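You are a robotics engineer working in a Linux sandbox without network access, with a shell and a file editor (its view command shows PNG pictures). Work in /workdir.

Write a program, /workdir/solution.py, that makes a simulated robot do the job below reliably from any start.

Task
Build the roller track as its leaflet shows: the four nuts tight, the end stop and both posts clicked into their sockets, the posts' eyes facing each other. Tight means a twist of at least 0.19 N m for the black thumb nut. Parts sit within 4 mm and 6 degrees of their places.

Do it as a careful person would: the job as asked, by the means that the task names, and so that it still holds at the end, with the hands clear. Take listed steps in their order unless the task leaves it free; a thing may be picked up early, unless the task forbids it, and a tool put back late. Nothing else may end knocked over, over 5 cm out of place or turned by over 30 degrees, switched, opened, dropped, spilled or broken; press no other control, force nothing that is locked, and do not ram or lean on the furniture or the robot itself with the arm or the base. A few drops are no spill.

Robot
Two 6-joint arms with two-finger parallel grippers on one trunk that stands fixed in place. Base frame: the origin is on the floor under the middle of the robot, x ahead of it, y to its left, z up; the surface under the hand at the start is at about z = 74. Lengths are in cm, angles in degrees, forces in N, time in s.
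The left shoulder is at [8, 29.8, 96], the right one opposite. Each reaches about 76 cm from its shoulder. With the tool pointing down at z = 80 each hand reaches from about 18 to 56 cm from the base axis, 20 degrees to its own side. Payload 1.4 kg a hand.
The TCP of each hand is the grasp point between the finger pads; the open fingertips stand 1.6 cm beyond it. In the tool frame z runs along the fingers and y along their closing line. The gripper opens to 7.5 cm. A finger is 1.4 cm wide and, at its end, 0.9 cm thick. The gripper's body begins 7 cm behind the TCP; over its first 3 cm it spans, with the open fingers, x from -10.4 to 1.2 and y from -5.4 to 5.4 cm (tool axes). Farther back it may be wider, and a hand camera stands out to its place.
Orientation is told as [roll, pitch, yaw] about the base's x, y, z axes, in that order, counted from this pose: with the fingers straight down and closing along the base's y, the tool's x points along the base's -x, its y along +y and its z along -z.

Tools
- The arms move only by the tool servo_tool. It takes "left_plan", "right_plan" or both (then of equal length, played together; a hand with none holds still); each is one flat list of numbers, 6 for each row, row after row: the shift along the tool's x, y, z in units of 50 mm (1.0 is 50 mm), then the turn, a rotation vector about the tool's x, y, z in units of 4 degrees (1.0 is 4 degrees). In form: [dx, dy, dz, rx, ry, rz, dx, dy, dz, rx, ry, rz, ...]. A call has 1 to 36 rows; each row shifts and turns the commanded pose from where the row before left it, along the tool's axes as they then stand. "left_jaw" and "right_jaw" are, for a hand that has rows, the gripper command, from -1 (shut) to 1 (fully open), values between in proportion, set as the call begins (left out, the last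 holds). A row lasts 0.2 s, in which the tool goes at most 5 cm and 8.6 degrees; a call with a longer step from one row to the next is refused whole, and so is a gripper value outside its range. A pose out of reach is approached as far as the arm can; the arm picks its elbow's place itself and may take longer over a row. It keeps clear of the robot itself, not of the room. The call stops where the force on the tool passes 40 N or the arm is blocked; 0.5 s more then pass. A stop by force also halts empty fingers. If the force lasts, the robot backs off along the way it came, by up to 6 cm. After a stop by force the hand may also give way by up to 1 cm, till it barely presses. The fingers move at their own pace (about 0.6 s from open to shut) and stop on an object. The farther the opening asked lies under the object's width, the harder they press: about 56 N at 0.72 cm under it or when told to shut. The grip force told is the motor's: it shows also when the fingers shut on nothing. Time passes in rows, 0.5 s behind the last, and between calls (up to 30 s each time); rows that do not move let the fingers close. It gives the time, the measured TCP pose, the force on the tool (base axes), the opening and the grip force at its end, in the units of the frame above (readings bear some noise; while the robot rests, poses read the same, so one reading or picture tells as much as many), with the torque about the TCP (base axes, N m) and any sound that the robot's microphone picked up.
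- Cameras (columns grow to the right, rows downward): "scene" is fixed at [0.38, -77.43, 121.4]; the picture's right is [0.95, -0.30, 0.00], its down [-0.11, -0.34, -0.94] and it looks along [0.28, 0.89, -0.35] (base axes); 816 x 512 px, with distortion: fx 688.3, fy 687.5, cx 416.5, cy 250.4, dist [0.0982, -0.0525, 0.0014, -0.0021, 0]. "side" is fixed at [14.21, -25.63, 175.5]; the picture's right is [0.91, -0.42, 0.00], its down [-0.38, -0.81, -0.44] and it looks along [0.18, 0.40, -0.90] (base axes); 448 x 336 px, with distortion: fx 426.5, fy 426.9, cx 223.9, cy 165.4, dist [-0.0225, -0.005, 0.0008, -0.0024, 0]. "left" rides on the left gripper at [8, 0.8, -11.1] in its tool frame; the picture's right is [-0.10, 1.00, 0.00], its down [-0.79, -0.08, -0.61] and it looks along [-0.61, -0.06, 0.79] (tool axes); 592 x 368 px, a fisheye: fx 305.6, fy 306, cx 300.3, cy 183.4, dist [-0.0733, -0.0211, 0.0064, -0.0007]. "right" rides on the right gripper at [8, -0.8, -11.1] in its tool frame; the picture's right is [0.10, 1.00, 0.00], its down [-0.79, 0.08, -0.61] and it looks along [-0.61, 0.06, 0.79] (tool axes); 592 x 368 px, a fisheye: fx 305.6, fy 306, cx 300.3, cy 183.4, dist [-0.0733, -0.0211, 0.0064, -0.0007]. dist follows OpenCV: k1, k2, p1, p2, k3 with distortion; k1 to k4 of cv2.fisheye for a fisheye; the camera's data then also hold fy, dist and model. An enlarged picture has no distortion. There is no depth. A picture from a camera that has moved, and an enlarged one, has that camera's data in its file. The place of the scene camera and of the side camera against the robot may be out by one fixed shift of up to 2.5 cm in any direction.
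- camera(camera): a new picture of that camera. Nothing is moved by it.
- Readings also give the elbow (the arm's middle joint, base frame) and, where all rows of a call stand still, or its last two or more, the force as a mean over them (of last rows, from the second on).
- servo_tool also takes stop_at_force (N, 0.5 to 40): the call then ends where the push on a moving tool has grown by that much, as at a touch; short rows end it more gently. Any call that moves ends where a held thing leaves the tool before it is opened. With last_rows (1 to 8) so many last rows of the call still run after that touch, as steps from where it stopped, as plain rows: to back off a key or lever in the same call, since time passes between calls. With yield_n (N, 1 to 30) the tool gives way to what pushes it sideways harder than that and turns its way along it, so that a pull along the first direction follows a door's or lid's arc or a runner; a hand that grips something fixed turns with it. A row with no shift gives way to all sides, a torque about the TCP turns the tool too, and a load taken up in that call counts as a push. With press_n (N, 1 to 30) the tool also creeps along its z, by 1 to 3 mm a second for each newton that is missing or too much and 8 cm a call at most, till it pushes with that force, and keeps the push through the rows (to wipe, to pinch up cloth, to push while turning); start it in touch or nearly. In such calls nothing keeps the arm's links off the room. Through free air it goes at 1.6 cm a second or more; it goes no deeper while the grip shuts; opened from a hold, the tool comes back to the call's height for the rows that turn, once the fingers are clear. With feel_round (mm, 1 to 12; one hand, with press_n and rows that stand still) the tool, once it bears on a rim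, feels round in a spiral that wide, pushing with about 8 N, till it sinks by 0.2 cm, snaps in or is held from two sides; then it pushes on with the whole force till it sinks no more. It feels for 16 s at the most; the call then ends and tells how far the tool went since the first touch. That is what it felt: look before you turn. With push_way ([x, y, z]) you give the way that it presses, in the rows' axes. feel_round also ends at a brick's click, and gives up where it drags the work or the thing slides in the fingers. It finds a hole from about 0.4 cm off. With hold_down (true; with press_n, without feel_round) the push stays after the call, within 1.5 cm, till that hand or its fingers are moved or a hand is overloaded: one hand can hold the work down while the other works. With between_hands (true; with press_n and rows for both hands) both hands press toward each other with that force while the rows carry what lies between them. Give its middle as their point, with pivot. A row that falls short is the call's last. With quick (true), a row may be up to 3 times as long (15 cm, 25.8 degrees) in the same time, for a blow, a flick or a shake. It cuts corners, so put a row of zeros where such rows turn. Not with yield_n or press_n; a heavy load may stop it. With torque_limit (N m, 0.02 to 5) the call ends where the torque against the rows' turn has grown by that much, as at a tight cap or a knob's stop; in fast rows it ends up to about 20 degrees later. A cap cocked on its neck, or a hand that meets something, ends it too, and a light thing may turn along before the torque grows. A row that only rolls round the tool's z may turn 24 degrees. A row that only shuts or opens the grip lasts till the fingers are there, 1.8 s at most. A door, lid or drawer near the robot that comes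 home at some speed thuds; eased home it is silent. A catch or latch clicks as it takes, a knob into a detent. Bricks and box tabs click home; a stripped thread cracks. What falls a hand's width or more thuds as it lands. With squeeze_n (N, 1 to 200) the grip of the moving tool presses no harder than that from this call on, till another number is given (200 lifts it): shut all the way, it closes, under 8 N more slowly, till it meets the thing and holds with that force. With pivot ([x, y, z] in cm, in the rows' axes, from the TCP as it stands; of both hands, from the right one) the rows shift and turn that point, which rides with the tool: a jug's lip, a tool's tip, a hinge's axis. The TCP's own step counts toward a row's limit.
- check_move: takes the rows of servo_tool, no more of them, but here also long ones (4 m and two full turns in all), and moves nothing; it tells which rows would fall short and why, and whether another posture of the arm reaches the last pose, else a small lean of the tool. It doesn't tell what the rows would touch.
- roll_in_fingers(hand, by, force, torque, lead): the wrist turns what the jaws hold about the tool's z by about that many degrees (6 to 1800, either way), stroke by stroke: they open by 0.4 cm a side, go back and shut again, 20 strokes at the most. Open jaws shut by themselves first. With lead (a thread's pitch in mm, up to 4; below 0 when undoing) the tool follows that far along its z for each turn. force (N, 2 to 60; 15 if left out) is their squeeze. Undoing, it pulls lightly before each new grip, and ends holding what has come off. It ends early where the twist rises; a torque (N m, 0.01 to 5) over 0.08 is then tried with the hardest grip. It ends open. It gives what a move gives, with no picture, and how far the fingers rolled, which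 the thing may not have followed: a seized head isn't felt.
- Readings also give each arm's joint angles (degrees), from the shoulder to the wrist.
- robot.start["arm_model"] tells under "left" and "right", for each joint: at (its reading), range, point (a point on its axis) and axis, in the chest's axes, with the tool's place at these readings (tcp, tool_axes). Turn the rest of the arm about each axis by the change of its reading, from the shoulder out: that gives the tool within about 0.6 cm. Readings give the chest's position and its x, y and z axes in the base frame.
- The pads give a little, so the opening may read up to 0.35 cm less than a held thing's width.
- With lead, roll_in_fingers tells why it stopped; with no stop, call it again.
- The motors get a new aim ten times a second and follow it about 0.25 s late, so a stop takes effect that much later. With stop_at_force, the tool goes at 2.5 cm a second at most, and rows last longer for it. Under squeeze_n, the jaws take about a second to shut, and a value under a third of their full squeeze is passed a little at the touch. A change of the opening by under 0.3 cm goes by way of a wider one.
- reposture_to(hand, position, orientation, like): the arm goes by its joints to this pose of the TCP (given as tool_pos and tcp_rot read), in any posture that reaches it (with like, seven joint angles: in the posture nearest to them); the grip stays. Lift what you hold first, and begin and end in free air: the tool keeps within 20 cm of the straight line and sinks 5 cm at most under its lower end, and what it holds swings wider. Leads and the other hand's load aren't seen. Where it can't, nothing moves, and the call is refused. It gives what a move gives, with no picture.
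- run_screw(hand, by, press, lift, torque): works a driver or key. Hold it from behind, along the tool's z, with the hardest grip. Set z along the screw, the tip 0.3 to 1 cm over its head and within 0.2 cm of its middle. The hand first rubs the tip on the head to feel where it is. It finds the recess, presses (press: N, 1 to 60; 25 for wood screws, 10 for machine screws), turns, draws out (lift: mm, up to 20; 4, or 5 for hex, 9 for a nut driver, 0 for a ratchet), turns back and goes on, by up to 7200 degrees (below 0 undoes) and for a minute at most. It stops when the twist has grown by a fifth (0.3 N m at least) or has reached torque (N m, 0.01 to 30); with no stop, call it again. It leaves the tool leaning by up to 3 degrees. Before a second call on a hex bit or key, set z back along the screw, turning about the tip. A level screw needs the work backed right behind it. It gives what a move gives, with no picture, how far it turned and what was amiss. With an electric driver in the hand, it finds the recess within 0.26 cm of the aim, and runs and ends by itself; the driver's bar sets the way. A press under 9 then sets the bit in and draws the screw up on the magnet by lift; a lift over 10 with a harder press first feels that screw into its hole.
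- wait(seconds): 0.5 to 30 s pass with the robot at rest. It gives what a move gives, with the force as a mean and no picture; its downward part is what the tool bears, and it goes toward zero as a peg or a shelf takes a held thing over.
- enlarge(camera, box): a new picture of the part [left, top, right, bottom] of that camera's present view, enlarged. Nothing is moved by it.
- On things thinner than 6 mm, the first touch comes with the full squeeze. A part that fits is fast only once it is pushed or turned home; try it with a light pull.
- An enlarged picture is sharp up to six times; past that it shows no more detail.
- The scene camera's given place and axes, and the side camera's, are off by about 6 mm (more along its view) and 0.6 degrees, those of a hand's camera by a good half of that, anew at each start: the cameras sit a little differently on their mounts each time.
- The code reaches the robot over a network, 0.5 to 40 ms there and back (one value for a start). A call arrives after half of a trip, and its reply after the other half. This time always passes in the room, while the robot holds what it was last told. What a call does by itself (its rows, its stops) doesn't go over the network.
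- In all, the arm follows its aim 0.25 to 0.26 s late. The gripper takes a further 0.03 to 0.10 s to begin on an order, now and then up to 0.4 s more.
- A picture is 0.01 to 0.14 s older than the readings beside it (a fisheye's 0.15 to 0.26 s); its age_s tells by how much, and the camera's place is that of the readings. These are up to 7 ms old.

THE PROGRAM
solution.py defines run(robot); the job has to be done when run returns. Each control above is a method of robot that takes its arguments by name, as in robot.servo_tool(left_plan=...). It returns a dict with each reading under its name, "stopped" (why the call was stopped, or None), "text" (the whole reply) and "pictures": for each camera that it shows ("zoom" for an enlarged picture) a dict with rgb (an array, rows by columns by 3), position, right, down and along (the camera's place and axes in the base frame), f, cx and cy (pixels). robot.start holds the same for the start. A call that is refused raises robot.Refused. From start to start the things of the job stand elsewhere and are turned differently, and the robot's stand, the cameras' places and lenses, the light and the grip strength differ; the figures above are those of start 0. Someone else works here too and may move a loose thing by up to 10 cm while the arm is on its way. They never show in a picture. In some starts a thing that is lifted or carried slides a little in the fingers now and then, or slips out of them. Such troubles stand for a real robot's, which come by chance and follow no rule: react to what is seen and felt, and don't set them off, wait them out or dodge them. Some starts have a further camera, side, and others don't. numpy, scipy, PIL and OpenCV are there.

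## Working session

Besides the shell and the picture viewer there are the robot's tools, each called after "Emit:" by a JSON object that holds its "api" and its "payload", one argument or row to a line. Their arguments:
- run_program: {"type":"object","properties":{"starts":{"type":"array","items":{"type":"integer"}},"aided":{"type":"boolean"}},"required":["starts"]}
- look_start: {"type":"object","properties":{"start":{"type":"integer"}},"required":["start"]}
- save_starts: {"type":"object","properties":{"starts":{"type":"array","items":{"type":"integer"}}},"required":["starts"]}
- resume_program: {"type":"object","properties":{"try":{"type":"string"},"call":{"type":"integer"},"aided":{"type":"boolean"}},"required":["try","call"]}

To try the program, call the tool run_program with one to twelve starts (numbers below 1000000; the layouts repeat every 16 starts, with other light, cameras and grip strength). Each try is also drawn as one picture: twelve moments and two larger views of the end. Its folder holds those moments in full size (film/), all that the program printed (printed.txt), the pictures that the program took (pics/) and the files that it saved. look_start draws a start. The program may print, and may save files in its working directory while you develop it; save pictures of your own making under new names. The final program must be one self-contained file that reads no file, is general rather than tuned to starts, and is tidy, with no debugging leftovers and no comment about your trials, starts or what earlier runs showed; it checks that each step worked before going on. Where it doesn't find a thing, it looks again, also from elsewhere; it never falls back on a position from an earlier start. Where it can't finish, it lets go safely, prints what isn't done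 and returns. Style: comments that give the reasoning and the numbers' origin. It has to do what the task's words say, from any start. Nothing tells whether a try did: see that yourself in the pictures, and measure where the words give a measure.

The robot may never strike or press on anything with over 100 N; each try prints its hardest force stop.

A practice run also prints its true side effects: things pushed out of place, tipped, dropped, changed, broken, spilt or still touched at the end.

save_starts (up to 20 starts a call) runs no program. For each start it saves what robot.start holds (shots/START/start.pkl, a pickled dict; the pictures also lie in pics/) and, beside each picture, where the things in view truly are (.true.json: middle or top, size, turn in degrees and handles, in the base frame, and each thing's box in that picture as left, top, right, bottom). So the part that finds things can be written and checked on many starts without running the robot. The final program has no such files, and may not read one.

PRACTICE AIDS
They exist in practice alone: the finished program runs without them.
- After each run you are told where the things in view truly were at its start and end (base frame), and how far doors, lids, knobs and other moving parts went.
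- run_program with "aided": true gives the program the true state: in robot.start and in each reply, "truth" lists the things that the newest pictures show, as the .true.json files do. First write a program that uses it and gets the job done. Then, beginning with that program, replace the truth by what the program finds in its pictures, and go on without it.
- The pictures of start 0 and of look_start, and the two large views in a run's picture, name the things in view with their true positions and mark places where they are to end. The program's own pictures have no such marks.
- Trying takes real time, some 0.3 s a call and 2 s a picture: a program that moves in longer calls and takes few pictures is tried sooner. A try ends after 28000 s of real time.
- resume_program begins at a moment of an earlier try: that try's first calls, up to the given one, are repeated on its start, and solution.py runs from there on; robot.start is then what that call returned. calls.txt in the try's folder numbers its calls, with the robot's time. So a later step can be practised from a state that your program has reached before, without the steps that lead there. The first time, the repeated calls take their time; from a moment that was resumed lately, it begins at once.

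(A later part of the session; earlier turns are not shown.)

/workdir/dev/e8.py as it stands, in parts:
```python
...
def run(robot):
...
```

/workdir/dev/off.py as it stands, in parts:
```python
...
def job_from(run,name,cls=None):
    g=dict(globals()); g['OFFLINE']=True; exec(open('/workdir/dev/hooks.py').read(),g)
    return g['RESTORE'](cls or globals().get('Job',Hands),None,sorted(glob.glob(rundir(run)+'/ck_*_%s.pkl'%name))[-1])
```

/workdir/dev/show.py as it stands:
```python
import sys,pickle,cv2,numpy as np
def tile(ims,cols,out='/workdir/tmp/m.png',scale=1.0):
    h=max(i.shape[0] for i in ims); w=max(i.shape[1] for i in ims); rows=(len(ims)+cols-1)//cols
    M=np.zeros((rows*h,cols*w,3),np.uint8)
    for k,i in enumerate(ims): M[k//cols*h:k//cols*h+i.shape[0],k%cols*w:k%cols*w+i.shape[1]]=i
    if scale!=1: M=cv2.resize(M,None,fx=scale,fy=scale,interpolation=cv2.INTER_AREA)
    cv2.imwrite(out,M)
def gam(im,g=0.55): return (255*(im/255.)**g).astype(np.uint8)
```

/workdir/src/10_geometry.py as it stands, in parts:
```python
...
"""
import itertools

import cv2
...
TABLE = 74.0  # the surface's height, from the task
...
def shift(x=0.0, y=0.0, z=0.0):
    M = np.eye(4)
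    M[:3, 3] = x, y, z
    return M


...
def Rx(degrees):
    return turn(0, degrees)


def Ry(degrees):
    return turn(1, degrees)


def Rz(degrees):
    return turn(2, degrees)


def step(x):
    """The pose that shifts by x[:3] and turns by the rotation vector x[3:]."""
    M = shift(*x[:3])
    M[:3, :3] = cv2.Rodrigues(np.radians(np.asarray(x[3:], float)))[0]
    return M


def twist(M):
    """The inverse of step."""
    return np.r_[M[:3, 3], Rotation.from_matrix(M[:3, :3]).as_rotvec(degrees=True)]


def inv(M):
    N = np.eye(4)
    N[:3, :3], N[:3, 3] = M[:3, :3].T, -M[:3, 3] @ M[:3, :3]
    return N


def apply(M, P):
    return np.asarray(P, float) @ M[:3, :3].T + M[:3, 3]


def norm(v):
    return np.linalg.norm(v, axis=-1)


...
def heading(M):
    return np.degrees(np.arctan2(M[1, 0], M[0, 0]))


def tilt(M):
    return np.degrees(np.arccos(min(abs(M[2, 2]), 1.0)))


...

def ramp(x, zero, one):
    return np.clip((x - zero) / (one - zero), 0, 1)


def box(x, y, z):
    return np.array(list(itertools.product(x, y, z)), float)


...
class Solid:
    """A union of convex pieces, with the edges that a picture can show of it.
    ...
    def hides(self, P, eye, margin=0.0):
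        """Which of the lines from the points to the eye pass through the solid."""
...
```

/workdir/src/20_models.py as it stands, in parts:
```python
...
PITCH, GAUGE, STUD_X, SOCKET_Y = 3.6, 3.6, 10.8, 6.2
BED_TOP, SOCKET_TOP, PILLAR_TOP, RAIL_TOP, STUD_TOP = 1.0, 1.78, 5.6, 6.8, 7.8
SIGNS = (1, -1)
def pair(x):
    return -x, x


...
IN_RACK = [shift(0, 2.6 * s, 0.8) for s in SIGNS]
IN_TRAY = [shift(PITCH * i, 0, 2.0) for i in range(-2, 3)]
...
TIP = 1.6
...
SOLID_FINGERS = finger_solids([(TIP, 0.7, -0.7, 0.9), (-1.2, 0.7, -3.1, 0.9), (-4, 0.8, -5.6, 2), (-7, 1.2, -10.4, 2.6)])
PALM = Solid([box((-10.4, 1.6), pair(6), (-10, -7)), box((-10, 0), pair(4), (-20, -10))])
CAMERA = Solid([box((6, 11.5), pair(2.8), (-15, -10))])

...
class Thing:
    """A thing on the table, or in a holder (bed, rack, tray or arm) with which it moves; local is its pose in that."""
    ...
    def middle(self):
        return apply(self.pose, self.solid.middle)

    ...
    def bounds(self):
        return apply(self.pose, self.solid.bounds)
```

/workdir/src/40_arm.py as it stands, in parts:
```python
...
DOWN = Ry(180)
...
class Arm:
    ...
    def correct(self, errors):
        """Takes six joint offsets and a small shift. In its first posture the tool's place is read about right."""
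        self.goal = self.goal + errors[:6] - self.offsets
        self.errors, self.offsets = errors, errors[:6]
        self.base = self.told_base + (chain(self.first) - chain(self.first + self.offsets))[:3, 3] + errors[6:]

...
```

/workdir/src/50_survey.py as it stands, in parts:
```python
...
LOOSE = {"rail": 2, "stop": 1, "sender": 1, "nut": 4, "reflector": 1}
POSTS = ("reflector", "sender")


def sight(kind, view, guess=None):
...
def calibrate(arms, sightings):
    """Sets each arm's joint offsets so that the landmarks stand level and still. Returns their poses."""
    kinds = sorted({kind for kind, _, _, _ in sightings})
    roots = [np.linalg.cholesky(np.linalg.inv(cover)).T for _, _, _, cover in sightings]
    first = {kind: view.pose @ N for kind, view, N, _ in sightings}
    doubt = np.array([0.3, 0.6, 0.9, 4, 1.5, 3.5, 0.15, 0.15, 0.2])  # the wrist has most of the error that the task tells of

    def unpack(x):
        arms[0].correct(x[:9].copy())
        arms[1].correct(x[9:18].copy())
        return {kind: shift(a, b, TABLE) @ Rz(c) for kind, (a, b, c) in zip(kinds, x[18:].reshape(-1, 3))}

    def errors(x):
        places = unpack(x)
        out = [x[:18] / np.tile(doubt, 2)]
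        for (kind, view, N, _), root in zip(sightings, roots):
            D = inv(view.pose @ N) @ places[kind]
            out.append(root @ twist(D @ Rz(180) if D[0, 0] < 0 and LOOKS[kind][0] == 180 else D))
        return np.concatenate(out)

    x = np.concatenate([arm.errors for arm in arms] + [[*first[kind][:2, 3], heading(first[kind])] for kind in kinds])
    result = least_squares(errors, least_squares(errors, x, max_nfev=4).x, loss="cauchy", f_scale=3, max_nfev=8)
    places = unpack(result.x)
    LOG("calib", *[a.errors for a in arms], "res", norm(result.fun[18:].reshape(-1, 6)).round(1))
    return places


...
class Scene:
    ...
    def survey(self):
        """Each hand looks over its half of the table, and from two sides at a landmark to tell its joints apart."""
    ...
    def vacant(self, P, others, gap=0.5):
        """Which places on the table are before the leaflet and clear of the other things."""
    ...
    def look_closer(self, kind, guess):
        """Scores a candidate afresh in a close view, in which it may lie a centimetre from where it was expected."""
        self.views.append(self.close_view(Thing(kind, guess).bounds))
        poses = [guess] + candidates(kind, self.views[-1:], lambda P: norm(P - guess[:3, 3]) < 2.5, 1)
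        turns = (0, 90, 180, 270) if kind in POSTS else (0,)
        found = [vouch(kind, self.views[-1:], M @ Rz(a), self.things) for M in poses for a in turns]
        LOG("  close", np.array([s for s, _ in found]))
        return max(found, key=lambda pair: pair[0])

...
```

```bash
cd /workdir; cat > src/60_plan.py <<'E'
# ----------------------------------------------------------------------------------------------------------- planning

class Part:
    """How a kind of part is handled.

    The fingers close across width, along its y turned by one of yaws, with the TCP at height and at one of the
    offsets along the fingers' breadth. They may come askew by one of rolls and swivels, for the part to right itself
    as they shut. It fits its seat in each of turns. At clear above the seat it is a centimetre over all that is
    built; it meets the seat at entry above it, and finds its way in when it is no more than play aside.
    """

    def __init__(self, width, height, yaws, turns, clear, entry, play, offsets=(), rolls=(), swivels=()):
        self.width, self.height, self.yaws, self.turns = width, height, yaws, turns
        self.clear, self.entry, self.play = clear, entry, play
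        self.offsets, self.rolls, self.swivels = ([0] + [a * s for a in sizes for s in SIGNS]
                                                  for sizes in (offsets, rolls, swivels))


ROUND = tuple(range(0, 360, 20))
PARTS = {  # in the leaflet's order
    "plate": Part(0.6, 3.9, (0, 180), (0, 180), 7.8, 4.6, 0.2, (1.8, 5.4), (5, 10, 15)),
    "roller": Part(2.0, 0.7, (90, -90), (0, 180), 3.9, 2.05, 0.2, (1,), (5, 10, 15, 20)),
    "rail": Part(1.6, 1.8, (0, 180), (0, 180), 3.6, 2.2, 0.12, (3, 6, 9.5), (5, 10, 15), (10, 20, 30)),
    "nut": Part(2.42, 1.85, ROUND, ROUND, 2.6, 1.0, 0.18),
    "stop": Part(0.96, 7.0, (90, -90), (0, 180), 8.2, 0.8, 0.13, (), (5, 10), (15, 30, 45)),
    "reflector": Part(1.94, 7.9, (0, 90, 180, 270), (0,), 7.0, 0.8, 0.13, (), (5,), (15, 30)),
}
PARTS["sender"] = PARTS["reflector"]
SEATS = {
    "plate": [shift(0, GAUGE * s, BED_TOP) for s in SIGNS],
    "roller": [shift(PITCH * i, 0, 4.4) for i in range(-2, 3)],
    "rail": [shift(0, GAUGE * s, PILLAR_TOP) for s in SIGNS],
    "nut": [shift(STUD_X * sx, GAUGE * sy, RAIL_TOP) for sx in SIGNS for sy in SIGNS],
    "stop": [shift(STUD_X, 0, BED_TOP)],
    "reflector": [shift(0, SOCKET_Y, BED_TOP) @ Rz(180)],
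    "sender": [shift(0, -SOCKET_Y, BED_TOP)],
}
FLAT = ("rail", "nut")  # these are gripped with the fingertips nearly on the table


def clearance(bodies, things, least=1.5):
    """The narrowest gap between any of the (solid, pose) bodies and any of the things, up to least."""
    for (solid, M), thing in itertools.product(bodies, things):
        if norm(thing.middle - apply(M, solid.middle)) < solid.radius + thing.solid.radius + least:
            N = inv(thing.pose) @ M
            for a, P in ((thing.solid, apply(N, solid.points)), (solid, apply(inv(N), thing.solid.points))):
                P = P[((P > a.bounds[0] - 1.5) & (P < a.bounds[-1] + 1.5)).all(1)]
                least = min(least, a.gap(P).min()) if len(P) else least
    return least


class Grasp:
    """pick is the tool's pose on the part as the fingers come, hold its pose once they have righted the part.

    Costs here and below are rough ranks of risk; a plan under 2 is an easy one.
    """

    def __init__(self, kind, yaw, offset, pitch, roll, swivel, last):
        part, flat = PARTS[kind], kind in FLAT
        lean, tip = np.abs(np.sin(np.radians([pitch, roll]))), TIP * flat
        # A leaning fingertip must be higher by what its corner dips. A post's head reaches out toward its eye.
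        at = shift(y=0.2 * (kind in POSTS)) @ Rz(yaw) @ shift(offset, 0, part.height - tip + flat * 0.6 * lean[0])
        hand = Ry(pitch) @ shift(z=tip) @ DOWN
        self.pick = shift(z=flat * lean[1] * (part.width / 2 + 0.6)) @ at @ Rz(swivel) @ Rx(roll) @ hand
        self.hold, self.roll, self.swivel = at @ hand, roll, swivel
        self.opening = part.width + (0.7 if kind == "roller" else 1.4 if flat else 2) + abs(swivel) / 20
        self.cost = abs(roll) / (40 if kind == "roller" else 7) + abs(swivel) / 14 + abs(pitch) / 50 + abs(offset) / 30
        if last:  # a leaning or off-centre hold makes a part harder to aim
            self.cost += (pitch / 30) ** 2 + (offset / 6) ** 2

    def hover(self, M):
        """The pose back along the fingers from which a part is first looked at, with the fingertips over all parts."""
        return M @ shift(z=min(M[2, 3] - TABLE - 12.5, -5) / -M[2, 2])


@functools.lru_cache(None)
def grasps(kind, last):
    """All grasps, cheapest first. The last hold on a nut is upright, so that the hand can turn it."""
    part = PARTS[kind]
    pitches = (0,) if last and kind == "nut" else (0, -6, -12, -18, -26, -34, -42, 8, 16, 24, 30)
    return sorted((Grasp(kind, *way, last) for way in itertools.product(
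        part.yaws, part.offsets, pitches, part.rolls, part.swivels)), key=lambda grasp: grasp.cost)


class Plan:
    """An arm takes a thing with a grasp to a goal: its seat in the bed's frame or, without one, a spot on the table."""

    def __init__(self, cost, thing, arm, grasp, goal):
        self.cost, self.thing, self.arm, self.grasp, self.goal = cost, thing, arm, grasp, goal
        self.seat = self.grip = None


class Planner(Scene):
    def strain(self, arm, *poses):
        """A cost for coming near a joint's stop, where there is little room to correct."""
        margin = np.inf
        for M in poses:
            margin = min(margin, arm.margin(M))
            if margin < 2:
                return np.inf
        return max(14 - margin, 0) / 10

    def crowding(self, arm, thing, poses, width, swept=()):
        """A cost for the nearness of other things and of the table to the hand, and to the thing at the swept poses."""
        bodies = [body for M in poses for body in arm.bodies(M, width)] + [(thing.solid, M) for M in swept]
        if min(apply(M, solid.corners)[:, 2].min() for solid, M in bodies if solid in (PALM, CAMERA)) < TABLE + 1:
            return np.inf
        others = self.others(thing)
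        gap = min(clearance(bodies, [t for t in others if t.holder or t.kind not in STANDING]),
                  clearance(bodies, [t for t in others if not t.holder and t.kind in STANDING], 2.2) - 0.7)
        if gap < 0.1:
            return np.inf
        near = self.clutter[norm(self.clutter - poses[0][:3, 3]) < 25]
        unknown = min([solid.gap(apply(inv(M), near)).min() for solid, M in bodies if len(near)] + [1.0])
        return 2 * (1.5 - gap) ** 2 + 2 * (1 - max(unknown, 0))

    def room(self, arm, thing, grasp):
        """A cost for what is in the way of a grasp, or hides the thing from the camera just before it."""
        M = thing.pose @ grasp.pick
        swept = [M @ inv(grasp.hold)] if grasp.swivel else []
        swept += [thing.pose @ step(twist(inv(thing.pose) @ end) * t) for end in swept for t in (0.25, 0.5, 0.75)]
        cost = self.crowding(arm, thing, [M @ shift(z=-back) for back in (0, 2, 5, 8)], grasp.opening, swept)
        P, eye = apply(thing.pose, thing.solid.points[::3]), (M @ shift(z=-2) @ arm.mount)[:3, 3]
        hidden = [other.solid.hides(apply(inv(other.pose), P), apply(inv(other.pose), eye), 0.3)
                  for other in self.others(thing) if not thing.holder and norm(other.middle - eye) < 20]
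        return cost + (4 * np.any(hidden, 0).mean() if hidden else 0)

    def best_goal(self, arm, thing, hold, goals, bound):
        """The cheapest of the (cost, pose) goals, which come in the order of their costs, for a part that is held so."""
        part, ranked, best = PARTS[thing.kind], [], (np.inf, None)
        for cost, goal in goals:
            if cost >= bound or len(ranked) >= 25:
                break
            cost += self.strain(arm, goal @ hold, shift(z=part.clear) @ goal @ hold)
            ranked += [(cost, goal)] if cost < bound else []
        for cost, goal in sorted(ranked, key=first):
            if cost < min(best[0], bound):
                M = goal @ hold
                best = min(best, (cost + self.crowding(arm, thing, [M, M @ shift(z=-2)], part.width + 0.7), goal), key=first)
        return best

    def cheapest(self, thing, goals, last, bound=25.0):
        """The cheapest plan under a bound that takes a thing to one of the goals, or None."""
        best, known, pose = None, {}, thing.pose
        for grasp, arm in itertools.product(grasps(thing.kind, last), self.arms):
            if grasp.cost + goals[0][0] >= bound:
                break
            key = arm.side, grasp.hold.tobytes()
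            cost = grasp.cost + known.get(key, goals[0])[0]
            if cost < bound:
                own = grasp.cost + self.strain(arm, pose @ grasp.pick, grasp.hover(pose @ grasp.pick))
                if own + goals[0][0] < bound and key not in known:
                    known[key] = self.best_goal(arm, thing, grasp.hold, goals, bound)
                cost = own + known.get(key, goals[0])[0]
            if cost < bound:
                cost += self.room(arm, thing, grasp)
            if cost < bound:
                best, bound = Plan(cost, thing, arm, grasp, known[key][1]), cost - 0.05
        return best

    def seatings(self, kind, seat):
        """The poses in which a part fills its seat, with their costs."""
        rolls = (0, -8, 8, -16, 16) if kind == "roller" else (0,)
        return [(abs(roll) / 40, self.bed.pose @ seat @ Rz(a) @ Ry(roll)) for roll in rolls for a in PARTS[kind].turns]

    def spots(self, thing, seat):
        """Free poses on the table, with the cost of going on from each to the seat, cheapest first."""
        holds, goals = [], self.seatings(thing.kind, seat)
        for grasp, arm in itertools.product(grasps(thing.kind, True), self.arms):
            bound = min([cost for cost, _, _ in holds] + [8]) + 0.7
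            if not grasp.roll and not grasp.swivel and grasp.cost < bound:
                holds.append((grasp.cost + self.best_goal(arm, thing, grasp.hold, goals, bound)[0], arm, grasp))
        holds = sorted(holds, key=first)[:4]
        corner, cell = np.array([21.0, -30.0]), 0.5  # nearer to the robot the table may end
        cells = box(*(np.arange(a, a + 80, cell) for a in corner), [TABLE])
        free = self.vacant(cells, self.others(thing), 0).reshape(160, 160)
        free[tuple(np.round((self.clutter[:, :2] - corner) / cell).astype(int).clip(0, 159).T)] = False
        gaps = cv2.distanceTransform(np.pad(free[1:-1, 1:-1], 1).astype(np.uint8), cv2.DIST_L2, 5) * cell
        cells, found = cells.reshape(160, 160, 3)[:90:4, ::4].reshape(-1, 3), []
        for angle in range(0, 180 if thing.kind == "nut" else 360, 90 if thing.kind == "nut" else 15):
            P = (cells[:, None, :2] + apply(Rz(angle), thing.solid.points)[:, :2] - corner) / cell
            gap = gaps[tuple(np.moveaxis(np.round(P).astype(int).clip(0, 159), -1, 0))].min(1)
            for k in np.flatnonzero(gap > 1.5)[::1 + (thing.kind != "rail") * 2]:
                M = shift(*cells[k]) @ Rz(angle)
                cost = min(cost + self.strain(arm, M @ grasp.pick) for cost, arm, grasp in holds)
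                found.append((cost + max(4.5 - gap[k], 0) / 3 + norm(cells[k] - thing.middle) / 100, M))
        return sorted((spot for spot in found if spot[0] < np.inf), key=first)

    def plan(self, things, seat, relay=True):
        """The best way to fill a seat with one of the things: at once or, if that is hard, by way of a free spot."""
        best = None
        for thing in things:
            if not best or best.cost > 2:
                best = self.cheapest(thing, self.seatings(thing.kind, seat), True, best.cost - 1 if best else 25) or best
        if best:
            best.seat = inv(self.bed.pose) @ best.goal
        for thing in things:
            if relay and thing.kind in LOOSE and (not best or best.seat is not None and best.cost > 3):
                spots = self.spots(thing, seat)
                best = spots and self.cheapest(thing, spots, False, best.cost - 0.5 if best else 25) or best
        return best


E
python3 - <<'E'
def sub(f,a,b,n=1):
    s=open(f).read(); assert s.count(a)>=1,(f,a); open(f,'w').write(s.replace(a,b) if n==0 else s.replace(a,b,n))
sub('src/10_geometry.py','import itertools\n','import functools\nimport itertools\n')
sub('src/10_geometry.py','def ramp(x','def first(items):\n    return items[0]\n\n\ndef ramp(x')
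sub('src/50_survey.py','POSTS = ("reflector", "sender")\n','POSTS = ("reflector", "sender")\nSTANDING = ("stop",) + POSTS\n')
sub('src/50_survey.py','''    first = {kind: view.pose @ N''','''    begun = {kind: view.pose @ N''')
sub('src/50_survey.py','''[*first[kind][:2, 3], heading(first[kind])]''','''[*begun[kind][:2, 3], heading(begun[kind])]''')
sub('src/50_survey.py','key=lambda pair: pair[0]','key=first')
sub('src/20_models.py','CAMERA = Solid([box((6, 11.5), pair(2.8), (-15, -10))])','CAMERA = Solid([apply(shift(8, 0, -11.1) @ Ry(-37.6), box(pair(2), pair(2.8), (-3.5, 0.2)))])')
E
cat > dev/p1.py <<'E'
from off import *
import off
base=job_from('016_start17','survey')
def layout(L,d=0):
    job=job_from('016_start17','survey'); T=TRUTH[L]; g=lambda k:[(m,y) for n,m,y in T if k in n]
    for a in job.arms: a.correct(np.array([0,0,0,d,0,0,0,0,0.]))
    (m,y),=g('bed'); job.bed=Thing('bed',shift(m[0],m[1],74)@Rz(y)); job.things=[job.bed]
    for k,h,S,dy in (('roller','tray',IN_TRAY,0),('plate','rack',IN_RACK,0)):
        m=np.mean([m for m,y in g(k)],0); H=Thing(h,shift(m[0],m[1],74)@Rz(g(k)[0][1])); job.things+=[H]+[Thing(k,M,H) for M in S]
    for k,n in (('rail','rail'),('nut','nut'),('sender','sender'),('reflector','reflector'),('stop','stop')):
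        job.things+=[Thing(k,shift(m[0],m[1],74)@Rz(y+180*(k=='reflector'))) for m,y in g(n)]
    far=max(g('rail'),key=lambda r:r[0][0]); job.leaflet.local=LEAF.get(L,shift(max(t.bounds[:,0].max() for t in job.things)+5,-6,74)); job.things.append(job.leaflet); job.clutter=np.zeros((0,3)); return job
LEAF={}
for f in glob.glob('/workdir/runs/*/ck_*survey.pkl'):
    r=f.split('/')[-2]
    try: j=job_from(r,'survey'); LEAF[int(r.split('start')[1])%16]=j.leaflet.pose
    except Exception as e: pass
if __name__=='__main__':
 d=float(sys.argv[1])
 for L in map(int,sys.argv[2:]):
  job=layout(L,d); o=''; t0=time.time()
  for kind in PARTS:
    o+='\n   '*(kind in('rail','nut'))+' '+kind[:3]
    for seat in SEATS[kind]:
      for i in range(3):
        ts=sorted([t for t in job.things if t.kind==kind and t.holder is not job.bed],key=lambda t:norm(t.middle-job.arms[0].base))
        if not ts: break
        p=job.plan(ts,seat)
        if not p: o+=' NONE'; break
        g=p.grasp; H=g.hold; pit=np.degrees(np.arctan2(H[2,0],-H[2,2]))
        o+=' %s%.1f'%(p.arm.side[0],p.cost)+('(o%.0f p%.0f r%d s%d)'%(abs(H[0,3]),pit,g.roll,g.swivel) if p.cost>2 and kind in('rail','plate') or g.swivel else '')
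        if p.seat is not None: p.thing.local,p.thing.holder=p.seat,job.bed; break
        p.thing.local=p.goal; o+='>[%.0f,%.0f]'%tuple(p.goal[:2,3])
  print(L,'%.0fs'%(time.time()-t0),o,flush=True)
E
cd dev; (timeout 500 python3 p1.py 0 0 1 2 3 4 5 6 7 > ../tmp/a.txt 2>&1 &  timeout 500 python3 p1.py 0 8 9 10 11 12 13 14 15 > ../tmp/b.txt 2>&1; wait); cat ../tmp/a.txt ../tmp/b.txt
```

```text
0 120s  pla l0.0 l0.1 rol l3.6 l5.2 l5.2 l5.2 l4.2
    rai l3.8(o0 p8 r-10 s0) r3.8(o10 p-34 r0 s0)>[51,4] l4.0(o6 p-0 r-5 s0)
    nut l1.1 l3.2>[43,44] l1.1 r1.2>[27,-16] l1.4 r1.2>[27,-16] l1.4 sto ref l0.6 sen l2.1
1 94s  pla l0.7 l2.1(o0 p-0 r-15 s0) rol l3.7 l5.7 l5.7 l5.8 l6.2
    rai r4.7(o10 p16 r10 s0)>[29,-6] l2.3(o0 p-6 r0 s0) r9.0(o1 p24 r15 s-10)>[29,-8] l2.3(o0 p-6 r0 s0)
    nut l1.1 l1.9>[33,10] l1.1 r3.7>[31,-14] l1.3 r1.6>[29,-12] l1.1 sto ref l2.7>[47,10] l0.6 sen r1.2>[29,-6] l0.7
2 87s  pla l0.0 l0.0 rol l3.6 l5.2 l5.2 l5.2 l4.2
    rai l3.3(o1 p-26 r0 s0) l3.6(o0 p8 r-5 s0)
    nut l1.1 l1.1 l1.1 l4.5>[41,-4] l1.1 sto ref l0.6 sen l2.6
3 80s  pla l0.0 l0.3 rol l3.6 l5.2 l5.2 l5.2 l4.2
    rai l2.8(o10 p-6 r0 s0)>[51,6] l2.3(o3 p16 r0 s0) r2.5(o0 p-6 r0 s0)>[43,-6] l2.3(o3 p16 r0 s0)
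    nut l1.1 l1.1 l1.1 l1.5>[55,20] l1.3 sto ref l0.7 sen l1.8
4 83s  pla l1.4 l3.2(o0 p-0 r15 s0) rol l3.7 l5.4 l5.5 l5.7 l5.8
    rai l5.2(o10 p16 r-10 s0)>[29,32] l2.3(o0 p-6 r0 s0) NONE
    nut l1.1 r0.7>[27,-18] r0.1>[27,-18] r0.1>[27,-18] r1.2>[27,-12] l1.1 l0.7>[31,10] l0.1 sto ref r0.7>[31,-12] l0.9 sen l2.5
8 102s  pla l0.0 l0.0 rol l3.6 l5.2 l5.3 l5.3 l4.2
    rai l2.4(o3 p-18 r0 s0) r3.2(o4 p-26 r0 s0)>[49,2] l2.3(o0 p8 r0 s0)
    nut l1.1 l1.5 r2.0>[47,-2] l2.0 r1.3>[41,-2] l1.1 sto ref l1.8 sen l1.3
9 108s  pla l0.0 l0.4 rol l3.8 l6.0 r5.8 r5.4 r4.7
    rai r4.4(o10 p-6 r-5 s0)>[25,10] l2.3(o3 p-12 r0 s0) r4.6(o0 p-12 r-15 s0)
    nut l1.2 r2.2 l1.9>[43,28] l1.1 r2.2>[25,-14] l1.1 sto ref r2.6 sen r1.5
10 105s  pla l0.0 l0.7 rol l3.6 l5.3 l5.5 l5.6 r5.3
    rai l4.6(o10 p-34 r5 s0)>[37,40] l2.3(o0 p-6 r0 s0) l6.1(o10 p8 r-15 s0)>[37,40] l2.3(o0 p-6 r0 s0)
    nut l1.1 r2.4 l3.7>[47,38] l1.1 NONE sto ref l0.8 sen r1.4>[45,-2] l1.4
11 96s  pla l0.3 l2.2(o0 p-0 r15 s0) rol l3.8 l5.8 r5.8 r5.3 r4.6
    rai r4.2(o2 p-26 r-5 s0) r5.3(o0 p-18 r-15 s0)
    nut r1.1 r1.1 r2.0>[25,-14] l1.1 r1.8>[25,-14] l1.1 sto ref l2.7 sen r1.6
```

```bash
cd /workdir/dev; cat > p2.py <<'E'
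from p1 import *
import cProfile,pstats,collections
job=layout(4); print(job.leaflet.pose[:2,3],heading(job.leaflet.pose))
rails=sorted([t for t in job.things if t.kind=='rail'],key=lambda t:t.middle[0]); job.things.remove(rails[0]); t=rails[1]; n=0
def f():
  n=0
  for g in grasps('rail',False):
    for a in job.arms:
        M=t.pose@g.pick; s=job.strain(a,M,g.hover(M))
        if s<np.inf:
            n+=1; r=job.room(a,t,g)
            if n<14:
                B=a.bodies(M,g.opening)+[(t.solid,M@inv(g.hold))]
                print(a.side,'%.1f'%g.cost,g.hold[:3,3].round(1),round(np.degrees(np.arctan2(g.hold[2,0],-g.hold[2,2]))),g.roll,g.swivel,'%.1f %.1f'%(s,r),[(o.kind,i,round(c,1)) for o in job.others(t) for i,b in enumerate(B) for c in [clearance([b],[o])] if c<1.4],min(apply(W,s.corners)[:,2].min() for s,W in B[2:4]).round(1))
  print(n)
  ts=[t for t in job.things if t.kind=='roller']; job.plan(ts,SEATS['roller'][1])
cProfile.run('f()','/tmp/prof'); pstats.Stats('/tmp/prof').sort_stats('cumtime').print_stats(14)
E
timeout 300 python3 p2.py | cut -c1-150 | grep -v '^$'
```

```text
[72.97 -0.89] -4.89491806125965
left 4.6 [-7.1  0.   1.8] -42 10 30 0.6 inf [('rack', 3, 1.0), ('plate', 3, -1.8), ('leaflet', 0, 1.3), ('leaflet', 4, -0.5)] 76.4
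left 4.6 [-7.1  0.   1.8] -42 15 20 0.4 inf [('rack', 3, 0.3), ('plate', 3, -0.3), ('plate', 3, -1.4), ('leaflet', 0, 1.2), ('leaflet', 4, -0.4)] 76.2
right 4.6 [ 7.1 -0.   1.8] -42 -15 -20 0.9 inf [('leaflet', 1, 0.6), ('leaflet', 4, -0.4)] 76.2
left 4.7 [-10.6   0.    1.8] -42 10 30 0.0 inf [('rack', 3, 0.3), ('plate', 3, -1.8), ('leaflet', 4, -0.4)] 76.4
left 4.7 [-10.6   0.    1.8] -42 15 20 0.0 inf [('rack', 3, 0.2), ('plate', 3, -0.2), ('plate', 3, -1.5), ('leaflet', 4, -0.3)] 76.2
right 4.7 [10.6 -0.   1.8] -42 -10 -30 0.3 inf [('leaflet', 1, 1.2), ('leaflet', 4, -0.4)] 76.4
right 4.7 [10.6 -0.   1.8] -42 -15 -20 0.1 inf [('leaflet', 1, 1.0), ('leaflet', 4, -0.4)] 76.2
left 5.2 [-4.1  0.   1.8] -42 15 30 0.4 inf [('plate', 3, -0.2), ('leaflet', 0, 1.2), ('leaflet', 4, -0.3)] 76.2
right 5.2 [ 4.1 -0.   1.8] -42 -15 -30 1.1 inf [('sender', 2, 1.2), ('leaflet', 1, 0.7), ('leaflet', 4, -0.4)] 76.2
left 5.3 [-10.4   0.    1.9] -34 15 30 0.6 inf [('plate', 3, -0.5), ('leaflet', 4, -0.4)] 78.1
left 5.3 [-7.1  0.   1.8] -42 15 30 0.0 inf [('rack', 3, 1.0), ('plate', 3, -1.8), ('leaflet', 4, -0.4)] 76.2
right 5.3 [ 7.1 -0.   1.8] -42 -15 -30 0.1 inf [('sender', 2, 1.2), ('leaflet', 1, 0.6), ('leaflet', 4, -0.4)] 76.2
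left 5.4 [-10.6   0.    1.8] -42 15 30 0.0 inf [('rack', 3, 0.2), ('plate', 3, -1.8), ('leaflet', 4, -0.4)] 76.2
14
Mon Dec 21 10:43:32 2026    /tmp/prof
         5363654 function calls (5297907 primitive calls) in 14.129 seconds
   Ordered by: cumulative time
   List reduced from 154 to 14 due to restriction <14>
   ncalls  tottime  percall  cumtime  percall filename:lineno(function)
        1    0.000    0.000   14.129   14.129 {built-in method builtins.exec}
        1    0.000    0.000   14.129   14.129 <string>:1(<module>)
        1    0.122    0.122   14.129   14.129 /workdir/dev/p2.py:5(f)
        1    0.000    0.000    9.752    9.752 src:1330(plan)
        5    0.059    0.012    9.750    1.950 src:1283(cheapest)
      608    0.036    0.000    8.216    0.014 src:1244(crowding)
     2321    1.723    0.001    8.100    0.003 src:1182(clearance)
      522    0.029    0.000    7.549    0.014 src:1258(room)
    20634    0.043    0.000    4.046    0.000 src:1235(strain)
    21860    0.210    0.000    3.995    0.000 src:782(margin)
    21860    0.266    0.000    3.454    0.000 src:779(inverse)
    23256    1.219    0.000    3.219    0.000 src:732(joints)
   359400    2.265    0.000    2.383    0.000 src:76(apply)
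   179612    0.258    0.000    2.301    0.000 src:80(norm)
```

```bash
cd /workdir; python3 - <<'E'
def sub(f,a,b,n=1):
    s=open(f).read(); assert s.count(a)>=1,(f,a); open(f,'w').write(s.replace(a,b) if n==0 else s.replace(a,b,n))
def cut(f,a,b,new):
    s=open(f).read(); i=s.index(a); j=s.index(b,i) if b else len(s); open(f,'w').write(s[:i]+new+s[j:])
f='src/60_plan.py'
cut(f,'def clearance','class Grasp','''def clearance(bodies, things, least):
    """The narrowest gap between any of the (solid, pose) bodies and any of the things, up to least."""
    corners = np.array([apply(M, solid.bounds) for solid, M in bodies])
    for thing in things:
        back, (low, high) = inv(thing.pose), thing.solid.bounds[[0, -1]]
        C = apply(back, corners)
        for k in np.flatnonzero(((C.max(1) > low - least) & (C.min(1) < high + least)).all(1)):
            solid, N = bodies[k][0], back @ bodies[k][1]
            for a, P in ((thing.solid, apply(N, solid.points)), (solid, apply(inv(N), thing.solid.points))):
                P = P[((P > a.bounds[0] - least) & (P < a.bounds[-1] + least)).all(1)]
                least = min(least, a.gap(P).min()) if len(P) else least
            if least < 0:
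                return least
    return least


''')
sub(f,'(3, 6, 9.5), (5, 10, 15), (10, 20, 30))','(3, 6, 9.5), (4, 8, 12, 15))')
sub(f,'''        self.cost = abs(roll) / (40 if kind == "roller" else 7) + abs(swivel) / 14 + abs(pitch) / 50 + abs(offset) / 30
''','''        self.cost = (roll / {"roller": 25, "plate": 10}.get(kind, 7)) ** 2 + (swivel / 25) ** 2
        self.cost += abs(pitch) / 50 + abs(offset) / 30
''')
cut(f,'''    def hover(self''','@functools','''
def hover(M):
    """The pose back along the fingers from which a part is first looked at, with the fingertips over all parts."""
    return M @ shift(z=min(M[2, 3] - TABLE - 12.5, -5) / -M[2, 2])


''')
sub(f,'grasp.hover(','hover(')
cut(f,'''        others = self.others(thing)
        gap = min(''','''        near = self.clutter''','''        others = self.others(thing)
        loose = [t for t in others if not t.holder and t.kind in LOOSE]
        # The gap as a share of a comfortable one; a part that can be knocked over gets 0.7 cm more.
        gap = min(clearance(bodies, [t for t in others if t not in loose], 0.8) / 0.8,
                  clearance(bodies, [t for t in loose if t.kind in FLAT], 1.5) / 1.5,
                  (clearance(bodies, [t for t in loose if t.kind in STANDING], 2.2) - 0.7) / 1.5)
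        if gap < 0.12:
            return np.inf
''')
sub(f,'return 2 * (1.5 - gap) ** 2 + 2','return 4 * (1 - gap) ** 2 + 2')
cut(f,'''        swept = [M @ inv(grasp.hold)]''','''        P, eye =''','''        swept = [M @ inv(grasp.hold)] if grasp.swivel else []
        cost = self.crowding(arm, thing, [M @ shift(z=-back) for back in (0, 2, 5, 8)], grasp.opening, swept)
''')
sub(f,"cost - 0.05","cost - 0.3")
sub(f,"self.strain(arm, M @ grasp.pick) for","self.strain(arm, hover(M @ grasp.pick), M @ grasp.pick) for")
sub(f,'''        return best


''','''        return best

    def raking(self, rail):
        """The best way to hook the shut fingers behind an end of a far rail and draw it in: (arm, pose on it, pull)."""
        ways = []
        for arm, end, lean, spin in itertools.product(self.arms, pair(9), (24, 30, 36, 42), range(-110, 111, 20)):
            A = rail.pose @ shift(end)
            A = A @ Rz(180 * (apply(inv(A), arm.base)[1] > 0))  # its y now points away from the arm
            swing = np.degrees(np.arctan2(*(apply(A, (0, 2.5, 0)) - arm.base)[1::-1]))
            M = inv(A) @ shift(*A[:3, 3]) @ Rz(swing) @ Ry(-lean) @ Rz(spin) @ DOWN
            P = np.vstack([apply(M, finger.points) for finger in SOLID_FINGERS])
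            low = P[:, 2].min()  # the fingertips go 0.2 cm over the table and 0.6 cm behind the rail
            M = A @ shift(0, 1.4 - P[P[:, 2] < low + 1.1, 1].min(), 0.2 - low) @ M
            for pull in (7, 4):
                cost = lean / 20 + 8 / pull + self.strain(arm, M, hover(M))
                if cost < np.inf:
                    way, pivot = -pull * A[:3, 1], rail.pose @ shift(-end * 1.2)
                    swung = np.sign(np.cross(A[:3, 3] - pivot[:3, 3], way)[2]) * np.degrees(pull / 20)
                    cost += self.crowding(arm, rail, [M, M @ shift(z=-4), shift(*way / 2) @ M, shift(*way) @ M], 0,
                                          [pivot @ Rz(swung * t) @ inv(pivot) @ rail.pose for t in (0.3, 0.7, 1.1)])
                    ways.append((cost, arm, inv(rail.pose) @ M, way))
        return min([way for way in ways if way[0] < np.inf], key=first, default=[None])[1:]


''')
f='dev/p1.py'
sub(f,"for i in range(3):","for i in range(4):")
sub(f,"        if not p: o+=' NONE'; break","""        if kind=='rail' and (not p or p.cost>6.5):
            r=job.raking(ts[0])
            if r:
                t=ts[0]; a,H,way=r; e=-np.sign(H[0,3])*10.8; pv=t.pose@shift(e); sw=np.sign(np.cross((t.pose@H)[:3,3]-pv[:3,3],way)[2])*np.degrees((norm(way)-.6)/20)
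                t.local=pv@Rz(sw)@inv(pv)@t.pose; o+=' RAKE%s%.0f/%.0f(%s)'%(a.side[0],norm(way),tilt(H),p and round(p.cost,1)); continue
        if not p: o+=' NONE'; break""")
E
cd dev; (timeout 500 python3 p1.py 0 1 3 4 5 6 7 > ../tmp/a.txt 2>&1 &  timeout 500 python3 p1.py -5 1 4 5 9 10 11 12 13 14 15 > ../tmp/b.txt 2>&1; wait); cat ../tmp/a.txt ../tmp/b.txt
```

```text
1 28s  pla l0.2 l2.2(o0 p-0 r-15 s0) rol l1.6 l3.0 l3.0 l3.0 l3.4
    rai r3.9(o10 p16 r8 s0)>[29,-6] l1.0 RAKEr7/30(None) r2.3(o10 p-26 r0 s0)>[29,-10] l0.9
    nut l0.0 l0.6>[49,10] l0.1 r1.2>[29,-12] l0.0 r0.6>[29,-12] l0.0 sto ref l1.7(o0 p-42 r0 s-15)>[47,10] l0.2 sen l2.0
3 14s  pla l0.0 l0.2 rol l1.6 l2.5 l2.6 l2.6 l1.5
    rai l2.0(o0 p-12 r4 s0) r1.1>[43,-4] l0.9
    nut l0.0 l0.0 l0.0 l0.4>[53,20] l0.2 sto ref l0.0 sen l0.4
4 19s  pla l1.3 l3.3(o0 p-0 r15 s0) rol l1.6 l2.5 l2.7 l3.2 l3.2
    rai l4.0(o10 p24 r-8 s0)>[29,32] l1.0 RAKEl7/42(None) l2.7(o11 p-42 r0 s0)>[29,2] l1.0
    nut l0.0 r0.6>[27,0] l0.0 l0.6>[31,10] l0.2 r0.2>[29,-6] l0.3 sto ref l2.1 sen l2.5
5 20s  pla l0.2 l2.1(o0 p-0 r-10 s0) rol l1.6 l2.5 l2.6 l3.0 l2.3
    rai l2.1(o10 p-26 r0 s0)>[27,-12] l0.9 NONE
    nut l0.0 l0.0 l0.0 r0.4>[29,-12] l0.1 sto ref r2.5>[45,14] l0.2 sen l2.1(o0 p-26 r0 s-15)
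6 18s  pla l0.0 l0.5 rol l1.6 l2.6 l2.7 r2.8 r2.1
    rai r1.9 r2.6(o0 p-18 r-8 s0)
    nut l0.2 r0.4 r0.3>[39,-6] l0.4 r0.3>[39,-6] l0.4 sto ref r0.5>[39,-6] l0.0 sen r0.7
7 23s  pla l0.0 l0.2 rol l1.6 l2.5 l2.6 l2.8 l2.1
    rai r2.5(o10 p-12 r0 s0)>[43,-4] l1.4 r3.6(o1 p-26 r-8 s0)
    nut l0.3 l0.1 r0.3>[39,-8] l0.2 r0.1>[37,-6] l0.2 sto ref l1.1 sen l0.0
1 25s  pla l1.0 l3.4(o0 p-0 r-15 s0) rol l1.6 l3.0 l3.0 l3.5 l4.0
    rai r5.8(o10 p16 r12 s0)>[29,-6] l0.9 RAKEr7/36(None) r2.6(o10 p-34 r0 s0)>[29,-10] l0.9
    nut l0.0 l0.9>[33,10] l0.0 r1.6>[29,-6] l0.0 r0.7>[27,-4] l0.0 sto ref l3.7(o0 p-42 r-5 s-15)>[29,36] l0.6 sen l2.5
4 19s  pla l1.2 NONE rol l1.6 l2.7 l3.1 l3.1 l3.7
    rai l5.9(o11 p-42 r12 s0)>[29,2] l1.0 NONE
    nut l0.0 r0.7>[27,-6] l0.0 l0.8>[31,10] l0.2 r0.2>[31,-2] l0.0 sto ref r0.5>[31,-12] l0.4 sen l2.8
5 16s  pla l1.0 l3.0(o0 p-0 r-15 s0) rol l1.6 l2.5 l2.7 l3.0 l3.0
    rai l2.5(o7 p-34 r4 s0)>[27,22] l1.0 NONE
    nut l0.0 l0.0 l0.0 r0.7>[29,-6] l0.0 sto ref NONE sen l2.0
9 28s  pla l0.1 l0.5 rol l1.8 l3.6 r3.2 r2.8 r2.4
    rai r3.6(o10 p-6 r-8 s0)>[25,8] l1.0 RAKEr7/36(6.6) r3.3(o0 p-12 r8 s0)
    nut r0.4 r0.9>[45,-8] r0.2 r1.1>[25,-2] l0.0 r1.8>[25,-8] l0.0 sto ref r2.9 sen r1.0
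10 27s  pla l0.4 l0.8 rol l1.6 l2.7 l2.9 l3.2 r2.7
    rai l4.4(o10 p16 r-8 s0)>[37,40] l1.0 RAKEl4/42(8.1) l2.8(o11 p-42 r4 s0)>[37,40] l1.0
    nut l0.9 r1.9 l1.7>[47,38] l0.3 NONE sto ref l1.3 sen r1.2>[27,2] l0.0
11 30s  pla l0.7 l3.0(o0 p-12 r15 s0) rol l1.8 l3.5 r3.1 r2.5 r2.1
    rai r3.8(o1 p-26 r-8 s0) RAKEr7/24(None) r3.1(o1 p-34 r-4 s0)
    nut r0.4 r0.7 r0.8>[25,-8] l0.0 r0.9>[25,4] l0.0 sto ref l1.7>[51,28] l0.3 sen r0.9
12 27s  pla l0.4 l0.6 rol l1.6 l2.6 l3.1 r2.5 r1.5
    rai l2.3(o10 p-34 r0 s0)>[45,36] l1.0 r2.6(o0 p-18 r-8 s0)
    nut l0.1 r1.1 r4.5>[37,-10] l1.2 r1.5>[45,10] l0.3 sto ref l1.8(o0 p-0 r5 s-15) sen r0.7
13 15s  pla l0.0 l0.0 rol r1.8 r2.5 r2.6 r2.6 r2.3
    rai r1.2 r2.7(o0 p-0 r8 s0)
    nut r0.0 r0.1 r1.2>[29,30] l0.0 r0.8>[43,2] l0.3 sto ref r2.9(o0 p-12 r0 s15) sen l2.7
14 24s  pla l0.7 l2.7(o0 p-0 r15 s0) rol l1.6 l2.6 l3.0 l3.3 l2.9
    rai r4.1(o10 p16 r8 s0)>[29,-6] l0.9 RAKEl7/42(None) l3.5(o4 p-42 r4 s0)>[29,-2] l1.0
    nut l1.1>[29,36] l0.3 l0.8>[29,-6] l0.0 r0.1>[29,-6] l0.0 r0.3>[29,-6] l0.0 sto ref l3.0 sen l1.4(o0 p-42 r0 s15)>[47,42] l0.0
15 29s  pla l0.0 l0.3 rol l1.6 l2.7 r2.9 r2.5 r2.1
    rai r4.2(o1 p-26 r0 s0) r3.5(o1 p-34 r-4 s0)
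    nut r0.2 r0.0 l2.3 r1.1>[43,2] l0.4 sto ref r1.1>[25,0] l0.0 sen l1.3
```

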